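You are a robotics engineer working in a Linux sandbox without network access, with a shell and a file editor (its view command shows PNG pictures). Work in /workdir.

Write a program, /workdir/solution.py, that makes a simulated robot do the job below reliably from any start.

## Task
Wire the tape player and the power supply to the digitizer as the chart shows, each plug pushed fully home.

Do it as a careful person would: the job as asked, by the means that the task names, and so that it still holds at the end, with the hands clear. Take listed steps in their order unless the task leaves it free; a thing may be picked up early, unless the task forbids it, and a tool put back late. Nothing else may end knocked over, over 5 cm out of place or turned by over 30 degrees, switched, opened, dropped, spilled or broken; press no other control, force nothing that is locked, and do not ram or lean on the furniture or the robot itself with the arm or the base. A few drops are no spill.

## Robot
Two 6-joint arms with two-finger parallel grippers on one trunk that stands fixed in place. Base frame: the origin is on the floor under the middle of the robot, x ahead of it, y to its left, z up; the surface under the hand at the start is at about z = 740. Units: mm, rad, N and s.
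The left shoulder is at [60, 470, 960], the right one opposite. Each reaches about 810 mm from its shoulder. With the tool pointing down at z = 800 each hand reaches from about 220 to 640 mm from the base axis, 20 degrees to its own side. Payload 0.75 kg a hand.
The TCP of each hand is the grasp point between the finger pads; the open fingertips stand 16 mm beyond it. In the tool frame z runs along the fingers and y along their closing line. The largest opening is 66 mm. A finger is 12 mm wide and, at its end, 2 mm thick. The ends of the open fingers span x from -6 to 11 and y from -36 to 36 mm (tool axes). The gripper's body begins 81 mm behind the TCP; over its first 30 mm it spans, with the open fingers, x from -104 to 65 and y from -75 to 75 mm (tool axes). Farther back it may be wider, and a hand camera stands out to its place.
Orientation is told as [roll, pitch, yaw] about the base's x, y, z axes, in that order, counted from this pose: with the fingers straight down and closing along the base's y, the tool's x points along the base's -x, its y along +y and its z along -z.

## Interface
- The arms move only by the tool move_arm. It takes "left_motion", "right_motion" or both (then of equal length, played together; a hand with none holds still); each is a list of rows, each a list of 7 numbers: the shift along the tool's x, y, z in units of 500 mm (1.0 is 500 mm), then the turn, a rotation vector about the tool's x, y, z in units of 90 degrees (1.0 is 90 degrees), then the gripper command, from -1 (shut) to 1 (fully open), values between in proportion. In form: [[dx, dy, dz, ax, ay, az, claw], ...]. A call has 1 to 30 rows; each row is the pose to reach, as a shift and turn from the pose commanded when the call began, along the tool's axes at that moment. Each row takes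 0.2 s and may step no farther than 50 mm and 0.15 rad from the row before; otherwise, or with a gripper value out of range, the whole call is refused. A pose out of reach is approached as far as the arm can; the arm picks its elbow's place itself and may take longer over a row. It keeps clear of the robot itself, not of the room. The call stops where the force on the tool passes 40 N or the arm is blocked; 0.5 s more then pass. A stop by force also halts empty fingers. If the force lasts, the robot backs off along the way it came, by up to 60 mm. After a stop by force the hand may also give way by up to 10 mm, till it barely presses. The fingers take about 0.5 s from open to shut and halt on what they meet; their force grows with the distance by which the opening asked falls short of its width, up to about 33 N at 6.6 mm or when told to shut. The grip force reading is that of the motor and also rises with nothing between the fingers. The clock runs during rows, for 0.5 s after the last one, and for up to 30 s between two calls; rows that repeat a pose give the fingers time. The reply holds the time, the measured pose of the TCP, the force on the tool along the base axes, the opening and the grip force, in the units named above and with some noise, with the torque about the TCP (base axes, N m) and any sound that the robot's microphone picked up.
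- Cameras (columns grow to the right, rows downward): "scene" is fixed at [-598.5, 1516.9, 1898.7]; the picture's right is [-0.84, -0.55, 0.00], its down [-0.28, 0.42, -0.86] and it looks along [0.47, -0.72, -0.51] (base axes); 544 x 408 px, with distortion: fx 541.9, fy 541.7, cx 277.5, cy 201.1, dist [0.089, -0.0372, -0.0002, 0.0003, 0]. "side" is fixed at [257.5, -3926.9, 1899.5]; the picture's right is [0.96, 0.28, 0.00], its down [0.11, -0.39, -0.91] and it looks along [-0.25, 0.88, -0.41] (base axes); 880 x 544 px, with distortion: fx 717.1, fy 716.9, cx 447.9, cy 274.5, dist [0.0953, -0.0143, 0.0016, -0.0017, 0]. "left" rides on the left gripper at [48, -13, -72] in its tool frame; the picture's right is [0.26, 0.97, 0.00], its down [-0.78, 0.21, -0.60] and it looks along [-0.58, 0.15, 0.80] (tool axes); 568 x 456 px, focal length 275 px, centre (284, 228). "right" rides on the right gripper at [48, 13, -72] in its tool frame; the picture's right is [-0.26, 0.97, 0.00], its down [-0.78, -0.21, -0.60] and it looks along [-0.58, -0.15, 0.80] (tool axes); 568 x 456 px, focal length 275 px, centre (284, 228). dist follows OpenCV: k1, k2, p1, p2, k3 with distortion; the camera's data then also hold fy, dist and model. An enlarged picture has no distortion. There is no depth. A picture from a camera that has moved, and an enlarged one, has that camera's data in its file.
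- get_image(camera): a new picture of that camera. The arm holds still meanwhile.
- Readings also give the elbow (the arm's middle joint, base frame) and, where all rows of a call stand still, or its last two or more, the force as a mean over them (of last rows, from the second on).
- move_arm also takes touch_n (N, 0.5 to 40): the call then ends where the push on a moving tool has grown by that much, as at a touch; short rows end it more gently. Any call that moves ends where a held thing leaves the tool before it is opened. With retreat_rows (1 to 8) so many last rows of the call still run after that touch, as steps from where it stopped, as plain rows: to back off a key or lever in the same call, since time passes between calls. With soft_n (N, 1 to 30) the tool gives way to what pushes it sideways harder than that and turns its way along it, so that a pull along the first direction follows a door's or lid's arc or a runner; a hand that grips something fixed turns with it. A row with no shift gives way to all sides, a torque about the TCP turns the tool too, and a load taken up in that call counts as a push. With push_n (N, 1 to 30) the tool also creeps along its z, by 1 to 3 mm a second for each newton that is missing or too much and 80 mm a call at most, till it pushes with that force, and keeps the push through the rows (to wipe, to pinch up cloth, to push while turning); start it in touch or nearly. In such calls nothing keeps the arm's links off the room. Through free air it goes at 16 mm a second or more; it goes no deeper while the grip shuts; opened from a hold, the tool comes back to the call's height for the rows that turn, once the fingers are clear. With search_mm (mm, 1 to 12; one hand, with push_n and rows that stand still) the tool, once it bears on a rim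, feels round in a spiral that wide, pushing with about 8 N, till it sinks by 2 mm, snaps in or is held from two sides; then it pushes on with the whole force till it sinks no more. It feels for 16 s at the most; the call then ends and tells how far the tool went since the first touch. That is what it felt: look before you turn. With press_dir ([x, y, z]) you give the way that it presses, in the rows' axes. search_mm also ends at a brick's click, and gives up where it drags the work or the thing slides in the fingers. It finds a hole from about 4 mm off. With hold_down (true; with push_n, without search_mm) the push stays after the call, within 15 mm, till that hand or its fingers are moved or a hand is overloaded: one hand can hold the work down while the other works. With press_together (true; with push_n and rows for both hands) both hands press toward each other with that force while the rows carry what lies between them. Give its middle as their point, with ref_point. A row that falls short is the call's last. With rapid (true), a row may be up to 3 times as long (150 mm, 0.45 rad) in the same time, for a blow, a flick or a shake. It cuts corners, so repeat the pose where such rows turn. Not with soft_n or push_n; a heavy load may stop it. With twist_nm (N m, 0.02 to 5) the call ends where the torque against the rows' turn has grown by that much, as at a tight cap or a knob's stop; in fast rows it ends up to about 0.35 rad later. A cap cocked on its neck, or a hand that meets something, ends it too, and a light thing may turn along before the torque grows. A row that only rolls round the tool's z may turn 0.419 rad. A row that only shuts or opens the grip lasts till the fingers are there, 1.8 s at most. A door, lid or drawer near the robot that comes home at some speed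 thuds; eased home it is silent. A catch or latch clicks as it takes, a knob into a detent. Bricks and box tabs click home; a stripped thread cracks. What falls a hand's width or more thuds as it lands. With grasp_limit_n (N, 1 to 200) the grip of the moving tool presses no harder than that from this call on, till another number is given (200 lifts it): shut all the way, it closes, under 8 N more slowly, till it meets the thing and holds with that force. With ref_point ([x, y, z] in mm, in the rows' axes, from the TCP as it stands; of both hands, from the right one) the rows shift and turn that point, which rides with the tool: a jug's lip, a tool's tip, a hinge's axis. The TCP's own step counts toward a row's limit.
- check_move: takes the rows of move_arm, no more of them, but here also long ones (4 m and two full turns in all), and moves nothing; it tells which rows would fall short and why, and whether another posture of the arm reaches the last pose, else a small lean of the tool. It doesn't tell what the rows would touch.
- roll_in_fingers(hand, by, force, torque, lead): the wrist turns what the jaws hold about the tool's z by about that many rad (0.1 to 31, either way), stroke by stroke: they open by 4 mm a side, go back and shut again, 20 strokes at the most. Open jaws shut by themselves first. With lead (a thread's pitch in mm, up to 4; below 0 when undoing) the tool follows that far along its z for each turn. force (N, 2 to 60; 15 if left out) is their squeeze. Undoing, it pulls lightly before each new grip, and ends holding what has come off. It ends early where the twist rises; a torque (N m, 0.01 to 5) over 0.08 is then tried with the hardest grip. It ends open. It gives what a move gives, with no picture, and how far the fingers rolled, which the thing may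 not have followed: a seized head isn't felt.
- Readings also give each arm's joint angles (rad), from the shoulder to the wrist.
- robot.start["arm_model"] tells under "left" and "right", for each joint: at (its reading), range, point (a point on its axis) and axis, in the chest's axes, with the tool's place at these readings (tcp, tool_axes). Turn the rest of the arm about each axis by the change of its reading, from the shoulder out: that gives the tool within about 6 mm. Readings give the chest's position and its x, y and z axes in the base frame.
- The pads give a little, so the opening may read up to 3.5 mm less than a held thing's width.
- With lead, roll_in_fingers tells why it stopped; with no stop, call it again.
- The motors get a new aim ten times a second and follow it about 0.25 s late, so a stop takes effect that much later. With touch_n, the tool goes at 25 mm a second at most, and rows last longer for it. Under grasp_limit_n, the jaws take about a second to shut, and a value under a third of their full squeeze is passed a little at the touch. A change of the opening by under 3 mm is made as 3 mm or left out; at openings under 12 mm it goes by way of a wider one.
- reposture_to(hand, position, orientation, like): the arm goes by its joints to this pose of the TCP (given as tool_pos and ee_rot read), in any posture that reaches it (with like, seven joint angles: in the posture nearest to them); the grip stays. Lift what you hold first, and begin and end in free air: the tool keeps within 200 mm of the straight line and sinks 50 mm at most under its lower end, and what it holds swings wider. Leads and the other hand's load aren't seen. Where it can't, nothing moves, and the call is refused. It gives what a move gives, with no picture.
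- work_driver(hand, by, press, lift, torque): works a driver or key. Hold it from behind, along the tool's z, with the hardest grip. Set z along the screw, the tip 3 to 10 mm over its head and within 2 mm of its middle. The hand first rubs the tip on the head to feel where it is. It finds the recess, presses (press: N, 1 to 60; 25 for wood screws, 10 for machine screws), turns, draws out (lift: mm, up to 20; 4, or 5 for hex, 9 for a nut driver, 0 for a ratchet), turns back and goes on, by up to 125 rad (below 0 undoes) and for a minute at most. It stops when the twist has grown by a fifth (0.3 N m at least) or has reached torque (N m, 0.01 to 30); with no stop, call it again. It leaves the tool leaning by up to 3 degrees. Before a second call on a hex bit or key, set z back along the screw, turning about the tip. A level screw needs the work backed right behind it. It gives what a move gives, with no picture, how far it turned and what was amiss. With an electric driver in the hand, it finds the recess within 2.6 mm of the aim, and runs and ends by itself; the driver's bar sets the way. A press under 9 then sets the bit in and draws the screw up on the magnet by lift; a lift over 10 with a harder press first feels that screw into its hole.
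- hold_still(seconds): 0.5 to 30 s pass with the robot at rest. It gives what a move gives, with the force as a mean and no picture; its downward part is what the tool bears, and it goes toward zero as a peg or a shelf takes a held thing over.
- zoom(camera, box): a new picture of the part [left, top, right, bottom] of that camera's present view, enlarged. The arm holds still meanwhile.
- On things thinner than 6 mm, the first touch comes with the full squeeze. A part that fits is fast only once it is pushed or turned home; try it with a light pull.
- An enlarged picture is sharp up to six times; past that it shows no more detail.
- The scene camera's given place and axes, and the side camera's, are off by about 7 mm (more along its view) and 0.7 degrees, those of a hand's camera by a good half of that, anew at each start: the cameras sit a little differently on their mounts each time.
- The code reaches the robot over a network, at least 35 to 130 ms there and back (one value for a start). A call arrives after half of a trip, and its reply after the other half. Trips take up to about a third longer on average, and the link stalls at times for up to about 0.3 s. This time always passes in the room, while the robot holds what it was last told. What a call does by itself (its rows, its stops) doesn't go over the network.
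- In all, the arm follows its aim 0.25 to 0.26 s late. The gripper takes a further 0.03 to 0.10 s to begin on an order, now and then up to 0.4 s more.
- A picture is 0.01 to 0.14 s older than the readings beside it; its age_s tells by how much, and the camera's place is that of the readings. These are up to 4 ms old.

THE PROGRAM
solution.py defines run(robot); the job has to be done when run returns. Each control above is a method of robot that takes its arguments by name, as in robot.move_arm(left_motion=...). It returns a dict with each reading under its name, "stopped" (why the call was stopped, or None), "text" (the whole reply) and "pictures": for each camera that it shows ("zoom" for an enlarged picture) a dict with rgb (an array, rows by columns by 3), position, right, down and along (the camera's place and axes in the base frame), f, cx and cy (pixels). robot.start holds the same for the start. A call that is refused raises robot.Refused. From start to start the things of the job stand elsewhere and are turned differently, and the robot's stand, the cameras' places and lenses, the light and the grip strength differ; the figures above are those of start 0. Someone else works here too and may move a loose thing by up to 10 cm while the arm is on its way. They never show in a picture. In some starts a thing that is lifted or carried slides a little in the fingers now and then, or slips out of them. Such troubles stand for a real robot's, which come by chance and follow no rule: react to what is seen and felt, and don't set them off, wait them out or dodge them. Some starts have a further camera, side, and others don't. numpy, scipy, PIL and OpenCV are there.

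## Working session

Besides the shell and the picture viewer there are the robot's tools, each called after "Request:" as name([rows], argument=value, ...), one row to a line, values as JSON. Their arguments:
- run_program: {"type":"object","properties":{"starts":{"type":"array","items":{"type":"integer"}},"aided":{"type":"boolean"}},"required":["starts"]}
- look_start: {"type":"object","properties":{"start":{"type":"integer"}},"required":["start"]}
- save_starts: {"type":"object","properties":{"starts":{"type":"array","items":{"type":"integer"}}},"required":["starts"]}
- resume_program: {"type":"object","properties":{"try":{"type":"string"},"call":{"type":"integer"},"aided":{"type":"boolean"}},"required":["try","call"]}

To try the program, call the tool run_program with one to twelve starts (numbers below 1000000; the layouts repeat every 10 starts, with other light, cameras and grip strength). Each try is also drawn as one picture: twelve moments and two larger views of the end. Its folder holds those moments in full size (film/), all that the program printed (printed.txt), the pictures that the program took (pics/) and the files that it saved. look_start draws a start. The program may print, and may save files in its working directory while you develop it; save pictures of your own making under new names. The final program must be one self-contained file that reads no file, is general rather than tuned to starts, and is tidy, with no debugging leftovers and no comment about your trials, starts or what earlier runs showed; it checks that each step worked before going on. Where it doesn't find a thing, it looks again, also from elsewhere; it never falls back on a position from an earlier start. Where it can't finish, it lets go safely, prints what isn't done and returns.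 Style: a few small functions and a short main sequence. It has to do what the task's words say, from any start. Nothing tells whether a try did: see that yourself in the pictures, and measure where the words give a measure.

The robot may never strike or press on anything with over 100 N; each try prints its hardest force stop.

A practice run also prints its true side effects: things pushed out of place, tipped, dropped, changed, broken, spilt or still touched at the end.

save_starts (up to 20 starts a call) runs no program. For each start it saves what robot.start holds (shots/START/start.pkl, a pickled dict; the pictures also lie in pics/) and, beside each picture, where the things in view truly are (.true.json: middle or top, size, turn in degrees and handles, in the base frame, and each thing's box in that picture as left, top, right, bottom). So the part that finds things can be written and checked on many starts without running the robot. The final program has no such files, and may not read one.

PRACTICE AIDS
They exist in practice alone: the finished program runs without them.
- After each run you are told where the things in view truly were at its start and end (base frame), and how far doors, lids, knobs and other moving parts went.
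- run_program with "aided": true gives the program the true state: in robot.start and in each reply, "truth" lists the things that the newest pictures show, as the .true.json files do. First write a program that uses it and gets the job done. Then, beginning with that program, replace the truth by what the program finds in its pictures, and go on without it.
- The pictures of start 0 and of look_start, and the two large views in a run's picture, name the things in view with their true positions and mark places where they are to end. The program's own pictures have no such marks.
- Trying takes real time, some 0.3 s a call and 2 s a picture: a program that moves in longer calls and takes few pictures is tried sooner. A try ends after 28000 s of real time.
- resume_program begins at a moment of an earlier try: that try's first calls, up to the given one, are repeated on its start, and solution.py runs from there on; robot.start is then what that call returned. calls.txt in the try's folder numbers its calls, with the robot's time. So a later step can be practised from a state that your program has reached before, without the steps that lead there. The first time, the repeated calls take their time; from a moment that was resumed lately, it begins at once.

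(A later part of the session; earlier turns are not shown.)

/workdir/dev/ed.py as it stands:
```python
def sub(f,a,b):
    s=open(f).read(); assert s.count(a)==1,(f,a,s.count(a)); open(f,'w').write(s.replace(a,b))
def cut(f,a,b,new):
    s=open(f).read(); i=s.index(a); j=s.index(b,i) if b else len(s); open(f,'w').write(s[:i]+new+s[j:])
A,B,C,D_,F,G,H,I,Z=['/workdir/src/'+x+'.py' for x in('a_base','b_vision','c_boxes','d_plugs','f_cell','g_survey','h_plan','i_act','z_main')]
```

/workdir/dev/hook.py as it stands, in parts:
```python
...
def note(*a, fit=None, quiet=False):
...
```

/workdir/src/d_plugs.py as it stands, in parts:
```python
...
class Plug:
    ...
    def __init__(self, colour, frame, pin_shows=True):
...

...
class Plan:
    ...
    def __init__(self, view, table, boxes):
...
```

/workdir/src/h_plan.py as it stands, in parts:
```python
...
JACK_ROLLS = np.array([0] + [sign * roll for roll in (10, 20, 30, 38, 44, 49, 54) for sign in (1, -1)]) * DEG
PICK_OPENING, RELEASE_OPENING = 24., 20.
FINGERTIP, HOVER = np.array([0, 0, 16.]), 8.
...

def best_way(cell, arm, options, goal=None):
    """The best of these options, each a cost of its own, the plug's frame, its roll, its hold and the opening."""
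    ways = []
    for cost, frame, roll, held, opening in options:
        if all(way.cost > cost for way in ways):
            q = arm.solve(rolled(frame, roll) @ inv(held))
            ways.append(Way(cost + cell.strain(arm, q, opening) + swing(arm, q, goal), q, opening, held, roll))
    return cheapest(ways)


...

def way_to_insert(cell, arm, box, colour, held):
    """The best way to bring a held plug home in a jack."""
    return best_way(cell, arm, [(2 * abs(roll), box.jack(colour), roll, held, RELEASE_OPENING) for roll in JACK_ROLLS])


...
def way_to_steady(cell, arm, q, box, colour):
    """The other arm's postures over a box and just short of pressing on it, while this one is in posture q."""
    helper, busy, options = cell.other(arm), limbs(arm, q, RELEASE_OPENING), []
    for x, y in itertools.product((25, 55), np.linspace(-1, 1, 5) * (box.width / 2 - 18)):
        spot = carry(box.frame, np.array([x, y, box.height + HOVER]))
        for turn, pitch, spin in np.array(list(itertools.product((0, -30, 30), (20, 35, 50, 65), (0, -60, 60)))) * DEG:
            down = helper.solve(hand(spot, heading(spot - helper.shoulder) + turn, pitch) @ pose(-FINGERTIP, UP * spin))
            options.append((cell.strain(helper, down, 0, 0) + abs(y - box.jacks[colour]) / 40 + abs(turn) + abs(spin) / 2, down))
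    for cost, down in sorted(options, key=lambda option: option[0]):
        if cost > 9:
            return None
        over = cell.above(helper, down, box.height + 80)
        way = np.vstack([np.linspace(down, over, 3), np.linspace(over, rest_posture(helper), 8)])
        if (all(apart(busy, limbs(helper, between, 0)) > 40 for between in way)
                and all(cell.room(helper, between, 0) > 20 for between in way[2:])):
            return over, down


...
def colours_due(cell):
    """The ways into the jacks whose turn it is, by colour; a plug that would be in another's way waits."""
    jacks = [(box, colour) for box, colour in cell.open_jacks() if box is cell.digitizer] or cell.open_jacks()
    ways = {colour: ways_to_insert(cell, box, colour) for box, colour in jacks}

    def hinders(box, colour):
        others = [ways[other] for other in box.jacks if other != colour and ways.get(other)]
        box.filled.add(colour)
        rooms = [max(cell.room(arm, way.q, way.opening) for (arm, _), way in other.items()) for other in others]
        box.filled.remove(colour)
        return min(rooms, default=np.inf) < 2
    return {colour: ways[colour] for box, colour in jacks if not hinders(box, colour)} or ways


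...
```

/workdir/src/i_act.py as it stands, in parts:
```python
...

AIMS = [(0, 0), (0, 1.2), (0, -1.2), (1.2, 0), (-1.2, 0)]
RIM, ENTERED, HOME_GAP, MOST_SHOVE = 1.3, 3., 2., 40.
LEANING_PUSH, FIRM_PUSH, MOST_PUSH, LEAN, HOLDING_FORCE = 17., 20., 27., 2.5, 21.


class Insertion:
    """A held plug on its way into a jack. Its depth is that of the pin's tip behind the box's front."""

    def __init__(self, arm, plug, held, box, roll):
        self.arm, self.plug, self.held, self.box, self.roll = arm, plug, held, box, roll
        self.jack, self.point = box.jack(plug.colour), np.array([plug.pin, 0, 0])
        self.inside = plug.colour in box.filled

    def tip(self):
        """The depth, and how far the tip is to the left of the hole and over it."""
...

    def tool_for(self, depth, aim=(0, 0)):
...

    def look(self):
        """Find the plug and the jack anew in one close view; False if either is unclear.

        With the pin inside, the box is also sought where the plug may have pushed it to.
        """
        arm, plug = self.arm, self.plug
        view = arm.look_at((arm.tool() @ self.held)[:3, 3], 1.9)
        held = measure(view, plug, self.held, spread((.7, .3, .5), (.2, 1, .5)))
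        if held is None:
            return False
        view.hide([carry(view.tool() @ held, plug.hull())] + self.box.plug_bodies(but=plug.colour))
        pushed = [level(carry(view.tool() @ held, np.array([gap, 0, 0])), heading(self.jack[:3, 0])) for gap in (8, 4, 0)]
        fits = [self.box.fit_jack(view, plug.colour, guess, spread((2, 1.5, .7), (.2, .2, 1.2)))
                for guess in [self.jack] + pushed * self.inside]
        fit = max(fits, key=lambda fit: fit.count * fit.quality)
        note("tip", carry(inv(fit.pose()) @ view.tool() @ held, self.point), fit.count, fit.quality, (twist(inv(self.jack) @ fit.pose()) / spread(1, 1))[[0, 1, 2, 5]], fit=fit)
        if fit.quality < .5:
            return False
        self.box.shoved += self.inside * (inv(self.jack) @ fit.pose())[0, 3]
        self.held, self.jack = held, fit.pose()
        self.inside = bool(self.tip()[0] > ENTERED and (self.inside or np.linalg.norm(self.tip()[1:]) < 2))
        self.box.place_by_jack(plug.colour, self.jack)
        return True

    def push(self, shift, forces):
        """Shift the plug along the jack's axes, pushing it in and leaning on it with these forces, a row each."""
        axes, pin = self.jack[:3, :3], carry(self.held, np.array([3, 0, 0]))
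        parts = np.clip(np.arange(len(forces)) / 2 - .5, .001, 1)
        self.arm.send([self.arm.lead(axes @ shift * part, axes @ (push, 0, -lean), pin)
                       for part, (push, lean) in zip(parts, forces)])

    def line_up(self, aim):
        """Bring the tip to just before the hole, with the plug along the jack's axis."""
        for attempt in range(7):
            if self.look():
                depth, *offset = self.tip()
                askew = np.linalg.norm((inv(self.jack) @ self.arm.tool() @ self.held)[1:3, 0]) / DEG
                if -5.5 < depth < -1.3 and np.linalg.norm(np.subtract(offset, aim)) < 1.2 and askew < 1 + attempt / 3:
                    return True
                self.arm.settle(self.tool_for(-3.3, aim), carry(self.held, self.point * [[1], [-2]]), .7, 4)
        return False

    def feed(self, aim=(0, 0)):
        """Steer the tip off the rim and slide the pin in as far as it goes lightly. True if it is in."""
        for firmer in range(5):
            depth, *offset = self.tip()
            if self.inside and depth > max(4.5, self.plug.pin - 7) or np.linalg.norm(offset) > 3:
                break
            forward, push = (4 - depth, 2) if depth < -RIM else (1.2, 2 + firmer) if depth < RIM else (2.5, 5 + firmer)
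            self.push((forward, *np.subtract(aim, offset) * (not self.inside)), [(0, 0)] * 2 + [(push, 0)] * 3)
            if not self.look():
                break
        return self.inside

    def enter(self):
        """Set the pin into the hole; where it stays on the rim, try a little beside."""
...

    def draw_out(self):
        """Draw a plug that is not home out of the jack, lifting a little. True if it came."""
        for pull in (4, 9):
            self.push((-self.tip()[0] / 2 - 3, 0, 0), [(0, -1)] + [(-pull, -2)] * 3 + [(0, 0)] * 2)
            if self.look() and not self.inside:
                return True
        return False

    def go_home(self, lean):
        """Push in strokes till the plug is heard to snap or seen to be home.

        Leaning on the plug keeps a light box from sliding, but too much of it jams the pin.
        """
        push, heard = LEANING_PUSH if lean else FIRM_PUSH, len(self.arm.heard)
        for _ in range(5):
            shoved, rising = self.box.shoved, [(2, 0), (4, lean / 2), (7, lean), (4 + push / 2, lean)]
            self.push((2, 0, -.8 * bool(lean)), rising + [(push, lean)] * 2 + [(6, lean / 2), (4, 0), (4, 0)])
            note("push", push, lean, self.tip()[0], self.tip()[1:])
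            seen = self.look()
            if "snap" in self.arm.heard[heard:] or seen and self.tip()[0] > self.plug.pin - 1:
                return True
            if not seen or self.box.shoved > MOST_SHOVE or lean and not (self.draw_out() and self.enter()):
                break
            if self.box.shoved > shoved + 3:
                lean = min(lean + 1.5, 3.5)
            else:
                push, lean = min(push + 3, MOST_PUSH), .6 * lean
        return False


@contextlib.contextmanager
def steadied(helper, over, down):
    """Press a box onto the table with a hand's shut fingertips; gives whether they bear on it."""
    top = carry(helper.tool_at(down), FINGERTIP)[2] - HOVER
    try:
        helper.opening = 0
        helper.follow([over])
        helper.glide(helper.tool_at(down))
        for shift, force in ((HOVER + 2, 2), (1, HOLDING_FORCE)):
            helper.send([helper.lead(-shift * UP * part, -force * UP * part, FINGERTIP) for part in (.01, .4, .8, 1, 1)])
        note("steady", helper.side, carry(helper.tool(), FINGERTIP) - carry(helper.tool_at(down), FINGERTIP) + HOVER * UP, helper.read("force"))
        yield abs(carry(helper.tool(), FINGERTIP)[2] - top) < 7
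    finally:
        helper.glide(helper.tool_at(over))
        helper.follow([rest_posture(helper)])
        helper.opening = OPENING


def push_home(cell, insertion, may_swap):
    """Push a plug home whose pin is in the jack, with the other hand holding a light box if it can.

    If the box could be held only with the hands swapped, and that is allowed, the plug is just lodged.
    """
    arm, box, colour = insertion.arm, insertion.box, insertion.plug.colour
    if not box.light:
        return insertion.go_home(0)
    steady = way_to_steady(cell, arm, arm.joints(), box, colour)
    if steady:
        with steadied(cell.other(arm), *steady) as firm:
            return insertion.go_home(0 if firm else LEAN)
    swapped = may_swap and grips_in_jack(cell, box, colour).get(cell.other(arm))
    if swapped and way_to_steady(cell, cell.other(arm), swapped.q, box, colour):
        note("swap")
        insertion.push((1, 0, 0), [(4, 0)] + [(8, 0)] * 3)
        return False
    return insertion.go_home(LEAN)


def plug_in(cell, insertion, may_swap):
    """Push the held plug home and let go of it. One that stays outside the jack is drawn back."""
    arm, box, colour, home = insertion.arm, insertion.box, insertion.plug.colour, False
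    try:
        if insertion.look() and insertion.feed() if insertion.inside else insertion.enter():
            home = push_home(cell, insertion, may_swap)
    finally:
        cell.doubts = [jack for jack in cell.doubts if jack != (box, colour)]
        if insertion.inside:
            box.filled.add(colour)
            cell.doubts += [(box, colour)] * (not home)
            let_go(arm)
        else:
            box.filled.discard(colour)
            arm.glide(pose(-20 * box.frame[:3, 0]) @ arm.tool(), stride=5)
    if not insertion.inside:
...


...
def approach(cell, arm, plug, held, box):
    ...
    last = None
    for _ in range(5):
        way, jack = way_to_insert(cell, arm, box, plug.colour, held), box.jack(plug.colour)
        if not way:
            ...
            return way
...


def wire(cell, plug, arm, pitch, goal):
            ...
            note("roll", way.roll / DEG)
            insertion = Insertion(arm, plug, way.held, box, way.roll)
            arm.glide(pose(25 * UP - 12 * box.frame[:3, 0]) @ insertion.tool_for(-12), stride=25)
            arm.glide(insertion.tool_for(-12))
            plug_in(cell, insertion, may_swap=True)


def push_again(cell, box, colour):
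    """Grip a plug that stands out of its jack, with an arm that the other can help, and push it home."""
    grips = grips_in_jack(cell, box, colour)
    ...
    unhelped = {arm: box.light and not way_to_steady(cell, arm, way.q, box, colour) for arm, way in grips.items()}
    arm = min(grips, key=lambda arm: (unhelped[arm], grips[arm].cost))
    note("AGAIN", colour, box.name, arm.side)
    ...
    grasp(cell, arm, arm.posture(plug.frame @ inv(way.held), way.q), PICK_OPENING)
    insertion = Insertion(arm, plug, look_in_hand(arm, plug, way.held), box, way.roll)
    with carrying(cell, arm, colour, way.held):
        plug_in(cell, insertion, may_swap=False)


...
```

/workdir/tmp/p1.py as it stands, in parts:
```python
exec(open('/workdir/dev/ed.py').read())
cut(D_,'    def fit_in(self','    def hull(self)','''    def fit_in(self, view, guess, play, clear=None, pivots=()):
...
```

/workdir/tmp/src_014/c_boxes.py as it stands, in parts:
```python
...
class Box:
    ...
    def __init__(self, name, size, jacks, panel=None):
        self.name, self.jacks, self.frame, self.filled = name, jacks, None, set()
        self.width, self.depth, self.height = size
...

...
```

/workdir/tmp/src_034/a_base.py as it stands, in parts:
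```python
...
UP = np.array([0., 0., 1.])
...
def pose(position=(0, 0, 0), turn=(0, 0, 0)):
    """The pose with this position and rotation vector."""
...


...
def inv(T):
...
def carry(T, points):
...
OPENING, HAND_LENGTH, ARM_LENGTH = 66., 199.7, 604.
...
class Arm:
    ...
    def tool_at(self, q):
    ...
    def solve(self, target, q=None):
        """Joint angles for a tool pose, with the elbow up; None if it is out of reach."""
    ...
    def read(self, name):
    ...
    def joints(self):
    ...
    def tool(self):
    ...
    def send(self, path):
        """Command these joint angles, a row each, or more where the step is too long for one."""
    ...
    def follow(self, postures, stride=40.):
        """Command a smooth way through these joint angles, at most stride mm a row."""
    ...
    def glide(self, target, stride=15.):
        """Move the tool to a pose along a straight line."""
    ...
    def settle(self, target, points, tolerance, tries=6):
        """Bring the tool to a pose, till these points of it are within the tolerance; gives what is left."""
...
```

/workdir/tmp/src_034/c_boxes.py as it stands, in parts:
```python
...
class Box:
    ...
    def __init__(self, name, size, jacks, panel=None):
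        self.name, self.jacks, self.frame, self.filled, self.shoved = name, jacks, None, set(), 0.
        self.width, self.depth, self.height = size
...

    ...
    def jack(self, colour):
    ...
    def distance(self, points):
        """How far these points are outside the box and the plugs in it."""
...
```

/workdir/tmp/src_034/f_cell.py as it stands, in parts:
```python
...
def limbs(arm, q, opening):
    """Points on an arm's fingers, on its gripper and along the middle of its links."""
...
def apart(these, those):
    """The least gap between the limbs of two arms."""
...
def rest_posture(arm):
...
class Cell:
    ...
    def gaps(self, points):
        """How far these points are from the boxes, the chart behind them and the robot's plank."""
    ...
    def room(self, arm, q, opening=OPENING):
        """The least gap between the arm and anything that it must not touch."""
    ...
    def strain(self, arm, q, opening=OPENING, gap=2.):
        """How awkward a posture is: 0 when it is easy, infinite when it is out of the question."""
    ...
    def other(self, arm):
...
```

```bash
cd /workdir && cat > tmp/p2.py <<'E'
exec(open('/workdir/dev/ed.py').read())
cut(I,'AIMS = ','class Insertion','''AIMS = [(0, 0), (0, 1.2), (0, -1.2), (1.2, 0), (-1.2, 0)]
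RIM, ENTERED, HOME_GAP, MOST_SHOVE = 1.3, 3., 2., 3.
PUSHES, LEANS, HOLDING_FORCE = np.arange(5., 26, 2), (.8, .3, 1.2), 21.


''')
sub(I,'''    def __init__(self, arm, plug, held, box, roll):
        self.arm, self.plug, self.held, self.box, self.roll = arm, plug, held, box, roll
''','''    def __init__(self, cell, arm, plug, held, box, roll):
        self.cell, self.arm, self.plug, self.held, self.box, self.roll = cell, arm, plug, held, box, roll
''')
sub(I,'''        self.box.shoved += self.inside * (inv(self.jack) @ fit.pose())[0, 3]
''','')
cut(I,'    def push(self, shift, forces)','    def line_up','''    def push(self, shift, forces):
        """Shift the plug along the jack's axes and push it in with these forces, a row each."""
        parts = np.clip(np.arange(len(forces)) / 2 - .5, .001, 1)
        self.arm.send([self.lead(np.multiply(shift, part), (force, 0, 0)) for part, force in zip(parts, forces)])

    def lead(self, shift, force):
        axes = self.jack[:3, :3]
        return self.arm.lead(axes @ shift, axes @ force, carry(self.held, np.array([3, 0, 0])))

    def has_room(self):
        """Whether the hand can still bring the plug home, which may have pivoted in the fingers."""
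        q = self.arm.solve(self.tool_for(self.plug.pin), self.arm.joints())
        return q is not None and self.cell.room(self.arm, q, RELEASE_OPENING) > -1

''')
sub(I,'''                    return True
                self.arm.settle(''','''                    return True
                if not self.has_room():
                    break
                self.arm.settle(''')
sub(I,'[(0, 0)] * 2 + [(push, 0)] * 3)','[0, 0, push, push, push])')
cut(I,'    def draw_out(self)','@contextlib.contextmanager\ndef steadied','''    def draw_out(self):
        """Draw a plug that is not home out of the jack. True if it came."""
        for pull in (4, 9):
            self.push((-self.tip()[0] / 2 - 3, 0, 0), [0, -pull, -pull, -pull, 0, 0])
            if self.look() and not self.inside:
                return True
        return False

    def stroke(self, lean):
        """Push harder step by step, with the hand kept that far under the jack's axis. True if the plug went home."""
        heard, summed, trace = len(self.arm.heard), np.zeros(2), []
        for push in PUSHES:
            error = (0, -lean) - self.tip()[1:]
            summed += error
            self.arm.send([self.lead((.5, 0, 0), (push, *(summed + 1.5 * error)))])
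            trace.append("%.1f,%.1f,%.1f" % tuple(self.tip()))
            if "snap" in self.arm.heard[heard:] or self.tip()[0] > self.plug.pin + MOST_SHOVE:
                break
        note("push", push, lean, self.tip()[0], self.tip()[1:], summed, *trace)
        self.push((1, 0, 0), [push / 2, 3])
        return self.look() and self.tip()[0] > self.plug.pin - 1 or "snap" in self.arm.heard[heard:]

    def go_home(self, leans):
        """Push till the plug is heard to snap or seen to be home; after a vain stroke it is set in anew."""
        return self.stroke(leans[0]) or any(self.draw_out() and self.enter() and self.stroke(lean) for lean in leans[1:])


''')
cut(I,'@contextlib.contextmanager\ndef steadied','def plug_in','''@contextlib.contextmanager
def steadied(helper, over, down):
    """Press a box onto the table with a hand's shut fingertips."""
    try:
        helper.opening = 0
        helper.follow([over])
        helper.glide(helper.tool_at(down))
        for shift, force in ((HOVER + 2, 2), (1, HOLDING_FORCE)):
            helper.send([helper.lead(-shift * UP * part, -force * UP * part, FINGERTIP) for part in (.01, .4, .8, 1, 1)])
        note("steady", helper.side, carry(helper.tool(), FINGERTIP) - carry(helper.tool_at(down), FINGERTIP) + HOVER * UP, helper.read("force"))
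        yield
    finally:
        helper.glide(helper.tool_at(over))
        helper.follow([rest_posture(helper)])
        helper.opening = OPENING


def push_home(cell, insertion):
    """Push a plug home whose pin is in the jack.

    A light box is held by the other hand or, where that can't get there, by leaning a little on the plug.
    """
    arm, box = insertion.arm, insertion.box
    steady = box.light and way_to_steady(cell, arm, arm.joints(), box, insertion.plug.colour)
    with steadied(cell.other(arm), *steady) if steady else contextlib.nullcontext():
        return insertion.go_home(LEANS if box.light and not steady else (0, 0, 0))


''')
sub(I,'def plug_in(cell, insertion, may_swap):','def plug_in(cell, insertion):')
sub(I,'push_home(cell, insertion, may_swap)','push_home(cell, insertion)')
sub(I,'plug_in(cell, insertion, may_swap=True)','plug_in(cell, insertion)')
sub(I,'plug_in(cell, insertion, may_swap=False)','plug_in(cell, insertion)')
sub(I,'Insertion(arm, plug, way.held, box, way.roll)','Insertion(cell, arm, plug, way.held, box, way.roll)')
sub(I,'Insertion(arm, plug, look_in_hand','Insertion(cell, arm, plug, look_in_hand')
sub(I,'way_to_insert(cell, arm, box, plug.colour, held), box','way_to_insert(cell, arm, box, plug.colour, held, gap=.5), box')
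sub(I,'''with an arm that the other can help, and push it home."""''','''if possible with an arm that the other can help, and push it home."""''')
sub(I,'key=lambda arm: (unhelped[arm], grips[arm].cost))','key=lambda arm: grips[arm].cost + 3 * unhelped[arm])')
sub(C,'self.filled, self.shoved = name, jacks, None, set(), 0.','self.filled = name, jacks, None, set()')
sub(H,'def best_way(cell, arm, options, goal=None):','def best_way(cell, arm, options, goal=None, gap=2.):')
sub(H,'cell.strain(arm, q, opening) + swing','cell.strain(arm, q, opening, gap) + swing')
sub(H,'''def way_to_insert(cell, arm, box, colour, held):
    """The best way to bring a held plug home in a jack."""
    return best_way(cell, arm, [(2 * abs(roll), box.jack(colour), roll, held, RELEASE_OPENING) for roll in JACK_ROLLS])
''','''def way_to_insert(cell, arm, box, colour, held, gap=2.):
    """The best way to bring a held plug home in a jack."""
    options = [(2 * abs(roll), box.jack(colour), roll, held, RELEASE_OPENING) for roll in JACK_ROLLS]
    return best_way(cell, arm, options, gap=gap)
''')
sub(H,'''        if (all(apart(busy''','''        fingers, body, _ = limbs(helper, down, 0)
        if (min(cell.player.distance(fingers).min(), cell.gaps(body).min()) > HOVER + 6
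                and all(apart(busy''')
cut(H,'    def hinders(box, colour):','    return {colour: ways[colour]','''    def rooms(box, colour):
        others = [ways[other] for other in box.jacks if other != colour and ways.get(other)]
        return np.array([max(cell.room(arm, way.q, way.opening) for (arm, _), way in other.items()) for other in others])

    def hinders(box, colour):
        before = rooms(box, colour)
        box.filled.add(colour)
        after = rooms(box, colour)
        box.filled.remove(colour)
        return (after < np.minimum(before - .5, 6)).any()
''')
E
python3 tmp/p2.py && python3 tmp/t17.py; cat tmp/t19.py; python3 tmp/t19.py
```

```text
0  | dy r0:- l0:(55,-51) | dw l1:(55,-102) r0:- | dr l1:(55,-51) r0:(55,102) | db l6:(55,-102) r0:(25,51) | pb r1:- 8
1  | dy l0:(55,0) r0:- | dw l1:(55,-51) r0:- | dr l4:(55,-51) r0:(25,102) | db r0:(25,51) | pb r1:- 5
2  | dy l1:(55,0) r0:- | dw l1:(55,0) r0:- | dr l1:(55,-51) r0:(25,102) | db l4:(55,-102) r0:(25,51) | pb r0:- 6
3  | dy l1:(55,0) r1:- | dw l1:(55,-51) r0:- | dr l1:(55,-51) r0:(25,102) | db l1:(55,-51) r0:(25,51) | pb l3:(55,0) r0:- 8
4  | dy l1:(55,0) r0:- | dw l1:(55,0) r0:- | dr l2:(55,-51) r0:(25,102) | db l5:(55,-102) r0:(25,51) | pb r1:- 5
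5  | dy l2:(55,51) r1:- | dw l1:(55,0) r0:- | dr l2:(55,-51) r0:- | db l3:(55,-102) r0:- | pb r0:- 5
6  | dy l1:(55,0) r0:- | dw l2:(55,-51) r0:(55,102) | dr l4:(55,-51) r0:(25,102) | db r0:(25,51) | pb r0:- 6
7  | dy r0:- l0:(55,0) | dw l1:(25,-51) r0:- | dr l3:(55,-51) r0:(25,102) | db r0:(25,51) | pb r1:- 6
8  | dy r0:- | dw r0:- | dr r0:- | db r0:- | pb r1:- 0
9  | dy r0:- l0:(55,0) | dw l1:(55,0) r0:- | dr l2:(55,-51) r0:(25,102) | db r0:(25,51) | pb r1:- 5
exec(open('/workdir/dev/off.py').read())
D='/workdir/runs/033_start8'; log=pickle.load(open(D+'/log.pkl','rb'))
for i,colour,side,pitch in((631,'red',0,24),(215,'white',1,24),(288,'white',1,24)):
    cell,_=at(D,i,log); arm=cell.arms[side]; t=time.time()
    place,q=way_to_lay(cell,arm,colour,hold(pitch*DEG)); yaw=heading((arm.tool_at(q)@hold(pitch*DEG))[:3,0])
    print(i,place,yaw/DEG,effort(cell,colour,place,yaw,ways_to_insert(cell,cell.next_box(colour),colour)),time.time()-t)
L=pickle.load(open('/workdir/tmp/layouts.pkl','rb'))
log=pickle.load(open('/workdir/runs/008_start0/log.pkl','rb'))
for s,T in L.items():
    cell=Cell(types.SimpleNamespace(start=log[0][2])); t0=time.time()
    for b in cell.boxes:
        t=[t for t in T if t['name']==b.name][0]; b.frame=level((*t['centre'][:2],740),(t['yaw']+90)*DEG)@pose((-b.depth/2,0,0))
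    for t in T:
        if t['name'].endswith('plug'):
            c=t['name'].split()[0]; F=level(t['centre'],t['yaw']*DEG); lead=[u for u in T if u['name']==c+' lead'][0]; d=F[:3,1]*np.sign(F[:3,1]@(np.array(t['centre'])-lead['centre']))
            cell.plugs.append(Plug(c,level((*t['centre'][:2],746.5),heading(d))@pose((12,0,0))))
    out=''
    while cell.open_jacks():
        cost,step,args=cheapest(st for due in colours_due(cell).items() for st in steps_for(cell,*due))
        p=args[0]; box=cell.next_box(p.colour)
        out+=f' {p.colour[0]}{box.name[0]}{"*"*int(is_far_end(cell,p))}:'+(args[1].side[0]+('' if args[3] is not None else 'H') if step is wire else 'PULL')+f'{cost:.0f}'
        box.filled.add(p.colour); cell.plugs.remove(p)
    print(s,out,round(time.time()-t0),flush=True)
631 [413.89 -68.96 745.26] -25.23924571537644 0.906332407391089 0.194657564163208
215 [ 355.56 -147.76  745.26] 136.88005348525218 3.4949361284376024 0.290860652923584
288 [ 394.44 -128.06  745.26] 109.66490832008773 2.2630735877125097 0.42201852798461914
0  yd:l8 bd:r8 wd:r8 rd:r10 bp:r6 yt:l7 wt:l8 rt:l10 7
1  bd:r8 yd:r6 wd:r10 rd:r12 bp:r4 yt:l11 rt:l11 wt:l8 7
2  yd:r7 wd:l13 rd:r13 bd:PULL14 yt:l7 bp:r7 wt:l8 rt:l12 9
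3  yd:l6 bd:l8 wd:l9 rd:r12 bp:r4 yt:l8 wt:l9 rt:l12 7
4  yd:l9 wd:r12 bd:r12 rd:r11 yt:l8 bp:r9 wt:l9 rt:l12 8
5  yd:l9 wd:l11 rd:r13 bd:PULL14 bp:r7 wt:l8 yt:l9 rt:l11 7
6  yd:r7 wd:r11 bd:r13 rd:r12 bp:r4 yt:l6 wt:l9 rt:l10 6
7  bd:r7 yd:l8 wd:r8 rd:r12 bp:r5 yt:l6 wt:l8 rt:l10 6
8  bd:r7 yd:r8 wd:r10 rd:r13 bp:r6 rt:lH33 wt:lH29 yt:r9 5
9  yd:l8 bd:r8 wd:r8 rd:r11 bp:r6 yt:l8 wt:l8 rt:l10 6
```

```bash
cd /workdir && dev/build.sh && wc -l solution.py src/*.py && cat src/i_act.py src/z_main.py
```

```text
1876 solution.py
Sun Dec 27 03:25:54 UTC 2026
  1876 solution.py
   307 src/a_base.py
   143 src/b_vision.py
   195 src/c_boxes.py
   198 src/d_plugs.py
   208 src/f_cell.py
    90 src/g_survey.py
   224 src/h_plan.py
   352 src/i_act.py
   110 src/z_main.py
  3703 total


# ---------------------------------------------------------------- handling the plugs

PAD = np.array([3.5, 0, 10])


def grasp(cell, arm, q, opening):
    """Bring the fingers down to a posture and shut them; gives the width that they hold."""
    target = arm.tool_at(q)
    upward = unit(np.cross(np.cross(target[:3, 1], UP), target[:3, 1]))
    arm.opening = opening
    cell.travel(cell.use(arm), cell.above(arm, q, target[2, 3] - cell.table + 50))
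    arm.glide(pose(15 * upward) @ target)
    arm.settle(pose(15 * upward) @ target, PAD, np.array([1.5, 1.5, 3]), 3)
    miss = arm.settle(target, PAD, np.array([1.5, 1.5, .7]), 4)
    note("descended", miss, carry(arm.tool(), PAD) - carry(target, PAD), quiet=miss < 1.5)
    if miss > 6:
        raise Trouble("the fingers did not get down")
    return arm.grip(0)


def let_go(arm):
    """Take the load off the arm, open the fingers and draw them back."""
    arm.glide(arm.tool())
    arm.grip(max(arm.opening, RELEASE_OPENING))
    arm.glide(moved(arm.tool(), (0, 0, -35, 0, 0, 0)))
    arm.opening = OPENING


def measure(view, plug, held, play):
    """The frame of the held plug in the tool's, from a view; None if it isn't seen there."""
    clear = view.finger_free([np.sign(view.arm.mount[1, 3])], .2)
    fit = plug.fit_in(view, view.tool() @ held, play, clear, pivots=(-4, 4, -8, 8, -13))
    note("held", view.width, fit.count, fit.quality, twist(inv(view.tool() @ held) @ fit.pose()) / spread(1, 1), fit=fit, quiet=fit.quality > .6)
    return view.arm.mount @ fit.relative if 9.5 < view.width < 13.3 and fit.quality > .4 else None


def look_in_hand(arm, plug, held):
    view = arm.look_at(carry(arm.tool() @ held, MIDDLE), 2.5)
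    held = measure(view, plug, held, spread((2, .7, 1.5), (.5, 4, 1.5)))
    if held is None:
        raise Trouble(f"the {plug.colour} plug is not held well")
    return held


def pick(cell, arm, plug, pitch, goal):
    """Grip a lying plug after a close look at it, and lift it a little. Gives its frame in the tool's."""
    cell.tried_grips.append(plug.middle())
    look_closely(cell, arm, plug.frame)
    fresh = [new for new in cell.loose(plug.colour) if np.linalg.norm(new.middle() - plug.middle()) < 20]
    same = fresh and fresh[0] is not plug and fresh[0].covered <= plug.covered
    way = same and way_to_pick(cell, arm, fresh[0], pitch, goal)
    if not way:
        raise Trouble(f"the {plug.colour} plug does not lie as it did")
    forget(cell, cell.loose(plug.colour))
    note("pick", way.opening, way.roll / DEG, fresh[0].frame[2, 0], quiet=way.opening < 25 and not way.roll and not fresh[0].frame[2, 0])
    width = grasp(cell, arm, way.q, way.opening)
    if not 9.5 < width < 13.3:
        raise Trouble(f"the fingers shut to {width} mm on the {plug.colour} plug")
    arm.glide(pose(30 * UP - 20 * (arm.tool() @ way.held)[:3, 0] * (1, 1, 0)) @ arm.tool())
    return way.held


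def lay_down(cell, arm, colour, held):
    """Lay the held plug down, if possible where an arm can take it straight to its jack."""
    place, q = way_to_lay(cell, arm, colour, held)
    note("laying down", place, heading((arm.tool_at(q) @ held)[:3, 0]) / DEG)
    wonder_about(cell, place, 90)
    cell.travel(arm, cell.above(arm, q, 50))
    arm.glide(arm.tool_at(q))
    let_go(arm)


def best_pull(cell, end, frames):
    pull = cheapest(itertools.islice(ways_to_pull(cell, end, frames), 10))
    if not pull:
        raise Trouble(f"the {end.colour} lead can't be drawn clear")
    return pull[1:]


def drag(arm, shift):
    """Draw what is held over the table, but no farther than it comes along lightly."""
    start = arm.tool()
    for part in np.linspace(0, 1, int(np.linalg.norm(shift) / 15) + 2):
        target = pose(15 * UP + part * shift) @ start
        arm.glide(target)
        if np.linalg.norm((arm.tool() - target)[:3, 3]) > 7:
            note("drag held back", part)
            break
    arm.glide(raised(arm.tool(), start[2, 3] + 5 - arm.tool()[2, 3]))


def pull_clear(cell, end):
    """Draw a lead's end, which can't be gripped well where it is, into the open."""
    cell.tried_pulls.append(end.middle())
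    look_over(cell, end.middle())
    arm, _, _, frame = best_pull(cell, end, cell.cables[end.colour])
    look_closely(cell, arm, frame @ pose(-MIDDLE))
    fresh = [other for other in cell.cables[end.colour] if np.linalg.norm((other - frame)[:3, 3]) < 40]
    arm, grip, shift, frame = best_pull(cell, end, fresh)
    note("PULL", end.colour, end.middle(), arm.side, frame[:3, 3], grip.opening, shift)
    cell.tried_pulls.append(frame[:3, 3])
    width = grasp(cell, arm, grip.q, grip.opening)
    note("pinch", width)
    if width < 1:
        raise Trouble(f"the fingers missed the {end.colour} lead")
    forget(cell, cell.loose(end.colour))
    wonder_about(cell, np.linspace(end.middle(), frame[:3, 3] + shift, 5), 70)
    drag(arm, shift)
    note("pulled", arm.read("grip_width"))
    let_go(arm)


# ---------------------------------------------------------------- plugging in

AIMS = [(0, 0), (0, 1.2), (0, -1.2), (1.2, 0), (-1.2, 0)]
RIM, ENTERED, HOME_GAP, MOST_SHOVE = 1.3, 3., 2., 3.
PUSHES, LEANS, HOLDING_FORCE = np.arange(5., 26, 2), (.8, .3, 1.2), 21.


class Insertion:
    """A held plug on its way into a jack. Its depth is that of the pin's tip behind the box's front."""

    def __init__(self, cell, arm, plug, held, box, roll):
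        self.cell, self.arm, self.plug, self.held, self.box, self.roll = cell, arm, plug, held, box, roll
        self.jack, self.point = box.jack(plug.colour), np.array([plug.pin, 0, 0])
        self.inside = plug.colour in box.filled

    def tip(self):
        """The depth, and how far the tip is to the left of the hole and over it."""
        return carry(inv(self.jack) @ self.arm.tool() @ self.held, self.point)

    def tool_for(self, depth, aim=(0, 0)):
        return rolled(self.jack @ pose((depth - self.plug.pin, *aim)), self.roll) @ inv(self.held)

    def look(self):
        """Find the plug and the jack anew in one close view; False if either is unclear.

        With the pin inside, the box is also sought where the plug may have pushed it to.
        """
        arm, plug = self.arm, self.plug
        view = arm.look_at((arm.tool() @ self.held)[:3, 3], 1.9)
        held = measure(view, plug, self.held, spread((.7, .3, .5), (.2, 1, .5)))
        if held is None:
            return False
        view.hide([carry(view.tool() @ held, plug.hull())] + self.box.plug_bodies(but=plug.colour))
        pushed = [level(carry(view.tool() @ held, np.array([gap, 0, 0])), heading(self.jack[:3, 0])) for gap in (8, 4, 0)]
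        fits = [self.box.fit_jack(view, plug.colour, guess, spread((2, 1.5, .7), (.2, .2, 1.2)))
                for guess in [self.jack] + pushed * self.inside]
        fit = max(fits, key=lambda fit: fit.count * fit.quality)
        note("tip", carry(inv(fit.pose()) @ view.tool() @ held, self.point), fit.count, fit.quality, (twist(inv(self.jack) @ fit.pose()) / spread(1, 1))[[0, 1, 2, 5]], fit=fit)
        if fit.quality < .5:
            return False
        self.held, self.jack = held, fit.pose()
        self.inside = bool(self.tip()[0] > ENTERED and (self.inside or np.linalg.norm(self.tip()[1:]) < 2))
        self.box.place_by_jack(plug.colour, self.jack)
        return True

    def push(self, shift, forces):
        """Shift the plug along the jack's axes and push it in with these forces, a row each."""
        parts = np.clip(np.arange(len(forces)) / 2 - .5, .001, 1)
        self.arm.send([self.lead(np.multiply(shift, part), (force, 0, 0)) for part, force in zip(parts, forces)])

    def lead(self, shift, force):
        axes = self.jack[:3, :3]
        return self.arm.lead(axes @ shift, axes @ force, carry(self.held, np.array([3, 0, 0])))

    def has_room(self):
        """Whether the hand can still bring the plug home, which may have pivoted in the fingers."""
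        q = self.arm.solve(self.tool_for(self.plug.pin), self.arm.joints())
        return q is not None and self.cell.room(self.arm, q, RELEASE_OPENING) > -1

    def line_up(self, aim):
        """Bring the tip to just before the hole, with the plug along the jack's axis."""
        for attempt in range(7):
            if self.look():
                depth, *offset = self.tip()
                askew = np.linalg.norm((inv(self.jack) @ self.arm.tool() @ self.held)[1:3, 0]) / DEG
                if -5.5 < depth < -1.3 and np.linalg.norm(np.subtract(offset, aim)) < 1.2 and askew < 1 + attempt / 3:
                    return True
                if not self.has_room():
                    break
                self.arm.settle(self.tool_for(-3.3, aim), carry(self.held, self.point * [[1], [-2]]), .7, 4)
        return False

    def feed(self, aim=(0, 0)):
        """Steer the tip off the rim and slide the pin in as far as it goes lightly. True if it is in."""
        for firmer in range(5):
            depth, *offset = self.tip()
            if self.inside and depth > max(4.5, self.plug.pin - 7) or np.linalg.norm(offset) > 3:
                break
            forward, push = (4 - depth, 2) if depth < -RIM else (1.2, 2 + firmer) if depth < RIM else (2.5, 5 + firmer)
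            self.push((forward, *np.subtract(aim, offset) * (not self.inside)), [0, 0, push, push, push])
            if not self.look():
                break
        return self.inside

    def enter(self):
        """Set the pin into the hole; where it stays on the rim, try a little beside."""
        for aim in AIMS:
            if not self.line_up(aim):
                return False
            if self.feed(aim):
                return True
            self.arm.glide(self.tool_for(-6, aim), stride=4)
        return False

    def draw_out(self):
        """Draw a plug that is not home out of the jack. True if it came."""
        for pull in (4, 9):
            self.push((-self.tip()[0] / 2 - 3, 0, 0), [0, -pull, -pull, -pull, 0, 0])
            if self.look() and not self.inside:
                return True
        return False

    def stroke(self, lean):
        """Push harder step by step, with the hand kept that far under the jack's axis. True if the plug went home."""
        heard, summed, trace = len(self.arm.heard), np.zeros(2), []
        for push in PUSHES:
            error = (0, -lean) - self.tip()[1:]
            summed += error
            self.arm.send([self.lead((.5, 0, 0), (push, *(summed + 1.5 * error)))])
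            trace.append("%.1f,%.1f,%.1f" % tuple(self.tip()))
            if "snap" in self.arm.heard[heard:] or self.tip()[0] > self.plug.pin + MOST_SHOVE:
                break
        note("push", push, lean, self.tip()[0], self.tip()[1:], summed, *trace)
        self.push((1, 0, 0), [push / 2, 3])
        return self.look() and self.tip()[0] > self.plug.pin - 1 or "snap" in self.arm.heard[heard:]

    def go_home(self, leans):
        """Push till the plug is heard to snap or seen to be home; after a vain stroke it is set in anew."""
        return self.stroke(leans[0]) or any(self.draw_out() and self.enter() and self.stroke(lean) for lean in leans[1:])


@contextlib.contextmanager
def steadied(helper, over, down):
    """Press a box onto the table with a hand's shut fingertips."""
    try:
        helper.opening = 0
        helper.follow([over])
        helper.glide(helper.tool_at(down))
        for shift, force in ((HOVER + 2, 2), (1, HOLDING_FORCE)):
            helper.send([helper.lead(-shift * UP * part, -force * UP * part, FINGERTIP) for part in (.01, .4, .8, 1, 1)])
        note("steady", helper.side, carry(helper.tool(), FINGERTIP) - carry(helper.tool_at(down), FINGERTIP) + HOVER * UP, helper.read("force"))
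        yield
    finally:
        helper.glide(helper.tool_at(over))
        helper.follow([rest_posture(helper)])
        helper.opening = OPENING


def push_home(cell, insertion):
    """Push a plug home whose pin is in the jack.

    A light box is held by the other hand or, where that can't get there, by leaning a little on the plug.
    """
    arm, box = insertion.arm, insertion.box
    steady = box.light and way_to_steady(cell, arm, arm.joints(), box, insertion.plug.colour)
    with steadied(cell.other(arm), *steady) if steady else contextlib.nullcontext():
        return insertion.go_home(LEANS if box.light and not steady else (0, 0, 0))


def plug_in(cell, insertion):
    """Push the held plug home and let go of it. One that stays outside the jack is drawn back."""
    arm, box, colour, home = insertion.arm, insertion.box, insertion.plug.colour, False
    try:
        if insertion.look() and insertion.feed() if insertion.inside else insertion.enter():
            home = push_home(cell, insertion)
    finally:
        cell.doubts = [jack for jack in cell.doubts if jack != (box, colour)]
        if insertion.inside:
            box.filled.add(colour)
            cell.doubts += [(box, colour)] * (not home)
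            let_go(arm)
        else:
            box.filled.discard(colour)
            arm.glide(pose(-20 * box.frame[:3, 0]) @ arm.tool(), stride=5)
    if not insertion.inside:
        raise Trouble(f"the {colour} plug did not go into the {box.name}")


@contextlib.contextmanager
def carrying(cell, arm, colour, held):
    """Lay the plug down afterwards if it is still in the hand."""
    try:
        yield
    finally:
        if not arm.opening:
            wonder_about(cell, arm.tool()[:3, 3], 150)
            if arm.read("grip_width") > 1:
                lay_down(cell, arm, colour, held)


def approach(cell, arm, plug, held, box):
    """Carry the held plug to over its jack and find both anew. Gives the way to insert it."""
    last = None
    for _ in range(5):
        way, jack = way_to_insert(cell, arm, box, plug.colour, held, gap=.5), box.jack(plug.colour)
        if not way:
            raise Trouble(f"the {plug.colour} plug can't go into the {box.name} as it is held")
        if last is not None and np.linalg.norm((jack - last)[:3, 3]) < 15:
            return way
        last, over = jack, arm.solve(pose(-50 * jack[:3, 0]) @ arm.tool_at(way.q), way.q)
        cell.travel(arm, cell.above(arm, way.q if over is None else over, TRAVEL_HEIGHT))
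        held = look_in_hand(arm, plug, held)
        if not box.find_in(arm.look_at(jack[:3, 3], 1.2).hide([carry(arm.tool() @ held, plug.hull())])):
            break
    raise Lost(box)


def wire(cell, plug, arm, pitch, goal):
    """Take a plug to its jack or, with no goal, to a place from which it can go there."""
    note("JOB", plug.colour, plug.middle(), arm.side, pitch / DEG, goal is not None and cell.next_box(plug.colour).name)
    box, held = cell.next_box(plug.colour), pick(cell, arm, plug, pitch, goal)
    with carrying(cell, arm, plug.colour, held):
        if goal is not None:
            way = approach(cell, arm, plug, look_in_hand(arm, plug, held), box)
            note("roll", way.roll / DEG)
            insertion = Insertion(cell, arm, plug, way.held, box, way.roll)
            arm.glide(pose(25 * UP - 12 * box.frame[:3, 0]) @ insertion.tool_for(-12), stride=25)
            arm.glide(insertion.tool_for(-12))
            plug_in(cell, insertion)


def push_again(cell, box, colour):
    """Grip a plug that stands out of its jack, if possible with an arm that the other can help, and push it home."""
    grips = grips_in_jack(cell, box, colour)
    if not grips:
        raise OutOfReach(f"the {colour} plug in the {box.name} is out of reach")
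    unhelped = {arm: box.light and not way_to_steady(cell, arm, way.q, box, colour) for arm, way in grips.items()}
    arm = min(grips, key=lambda arm: grips[arm].cost + 3 * unhelped[arm])
    note("AGAIN", colour, box.name, arm.side)
    gap, way = gap_at(cell, box, colour, [arm]), grips[arm]
    if gap is None:
        raise Trouble(f"the {colour} plug was not seen in the {box.name}")
    plug = Plug(colour, rolled(box.jack(colour), way.roll) @ pose((-gap, 0, 0)))
    grasp(cell, arm, arm.posture(plug.frame @ inv(way.held), way.q), PICK_OPENING)
    insertion = Insertion(cell, arm, plug, look_in_hand(arm, plug, way.held), box, way.roll)
    with carrying(cell, arm, colour, way.held):
        plug_in(cell, insertion)


def check_seat(cell, box, colour):
    """Look at a plug in a jack; one that stands out is pushed again, one that is gone is sought anew."""
    gap = gap_at(cell, box, colour)
    if gap is not None and gap > HOME_GAP:
        return push_again(cell, box, colour)
    cell.doubts.remove((box, colour))
    if gap is None:
        box.filled.remove(colour)
        wonder_about(cell, box.jack(colour)[:3, 3], 200)


# ---------------------------------------------------------------- the job

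MOST_STEPS, MOST_TROUBLES = 70, 18


def seek_end(cell, colour):
    """Look everywhere for a missing plug; if it stays hidden, draw it out by its cable."""
    for box in cell.open_boxes(colour):
        if gap_at(cell, box, colour) is not None:
            box.filled.add(colour)
            return cell.doubts.append((box, colour))
    wonder_about_all(cell)
    survey(cell)
    known = [plug.middle() for plug in cell.loose(colour)]
    known += [box.jack(colour)[:3, 3] for box in cell.boxes if colour in box.filled]
    points = np.array([frame[:3, 3] for frame in cell.cables[colour]]).reshape(-1, 3)
    if len(known) < 2 and len(points):
        start = known[0] if known else points.mean(axis=0)
        spans = np.linalg.norm(points - start, axis=1)
        likely = (nearness(points, points, 30).sum(axis=1) > 2.2) & (spans < SHORTEST_CABLE + 120)
        last = points[np.argmax(spans * likely - 150 * nearness(points, cell.tried_pulls, 60).sum(axis=1))]
        pull_clear(cell, Plug(colour, level(last, heading(last - start)) @ pose((64, 0, 0))))


def steps_for(cell, colour, ways):
    """Cost, function and arguments of what can be done for a lead. It had better wait if it would bury a plug."""
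    front = carry(cell.next_box(colour).jack(colour), np.array([-90, 0, 0]))
    others = [plug.middle() for plug in cell.plugs if plug.colour != colour]
    buried = nearness(others, np.linspace(front, front + span(cell, colour), 8), 80).max(axis=1).sum()
    missing = len(cell.loose(colour)) < len(cell.open_boxes(colour))
    delay = np.linalg.norm(span(cell, colour)) / 35 + buried * (2 if cell.next_box(colour) is cell.digitizer else 12)
    for plug in cell.loose(colour):
        own, rank = list(jobs(cell, plug, ways)), delay + 6 * missing + 14 * is_far_end(cell, plug)
        grips, pulls = (nearness(plug.middle(), tried, 15).sum() for tried in (cell.tried_grips, cell.tried_pulls))
        for cost, *job in own:
            yield rank + cost + 5 * grips + 12 * plug.covered, wire, (plug, *job)
        yield rank + PULL + 4 * pulls + 8 * bool(own) * (not plug.covered), pull_clear, (plug,)
    if missing:
        yield delay + 22, seek_end, (colour,)


def next_step(cell):
    """Do the easiest thing that gets a loose plug nearer to home."""
    survey(cell)
    cost, step, arguments = cheapest(step for due in colours_due(cell).items() for step in steps_for(cell, *due))
    note("STEP", step.__name__, cost)
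    step(cell, *arguments)


def recover(cell, trouble):
    """Open the hands, and find a box that has gone astray."""
    for arm in cell.arms:
        if arm.opening < OPENING:
            with contextlib.suppress(Trouble):
                let_go(arm)
    if isinstance(trouble, Lost):
        with contextlib.suppress(Trouble):
            locate(cell, trouble.box)


def advance(cell):
    """Take the next step. After the last one, and after a plug was heard to pop out, all seats are in doubt."""
    if cell.doubts:
        return check_seat(cell, *cell.doubts[0])
    try:
        next_step(cell)
    finally:
        if not cell.open_jacks() or any("pop" in arm.heard for arm in cell.arms):
            cell.doubts += [jack for jack in cell.filled_jacks() if jack not in cell.doubts]
        for arm in cell.arms:
            arm.heard = ""


def wire_all(cell):
    """Work till every plug is seen to be home."""
    troubles = 0
    for _ in range(MOST_STEPS):
        if not cell.open_jacks() and not cell.doubts:
            return
        try:
            advance(cell)
        except Trouble as trouble:
            note("TROUBLE", trouble)
            troubles += 1
            recover(cell, trouble)
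            if troubles >= MOST_TROUBLES:
                break
    raise Trouble("too many steps went wrong")


def run(robot):
    cell = Cell(robot)
    try:
        for arm in cell.arms:
            cell.park(arm)
        spot_boxes(cell)
        calibrate_arms(cell)
        cell.supply.frame = cell.digitizer.frame @ pose((0, -240, 0))
        locate(cell, cell.supply)
        wonder_about_all(cell)
        wire_all(cell)
        print("All plugs are home.")
    except Trouble as trouble:
        undone = ", ".join(f"{colour} on the {box.name}" for box, colour in cell.open_jacks() + cell.doubts)
        print(f"Not done: {trouble}. Empty or not seen to be home: {undone}.")
    for arm in cell.arms:
        with contextlib.suppress(Trouble):
            cell.park(arm)
```

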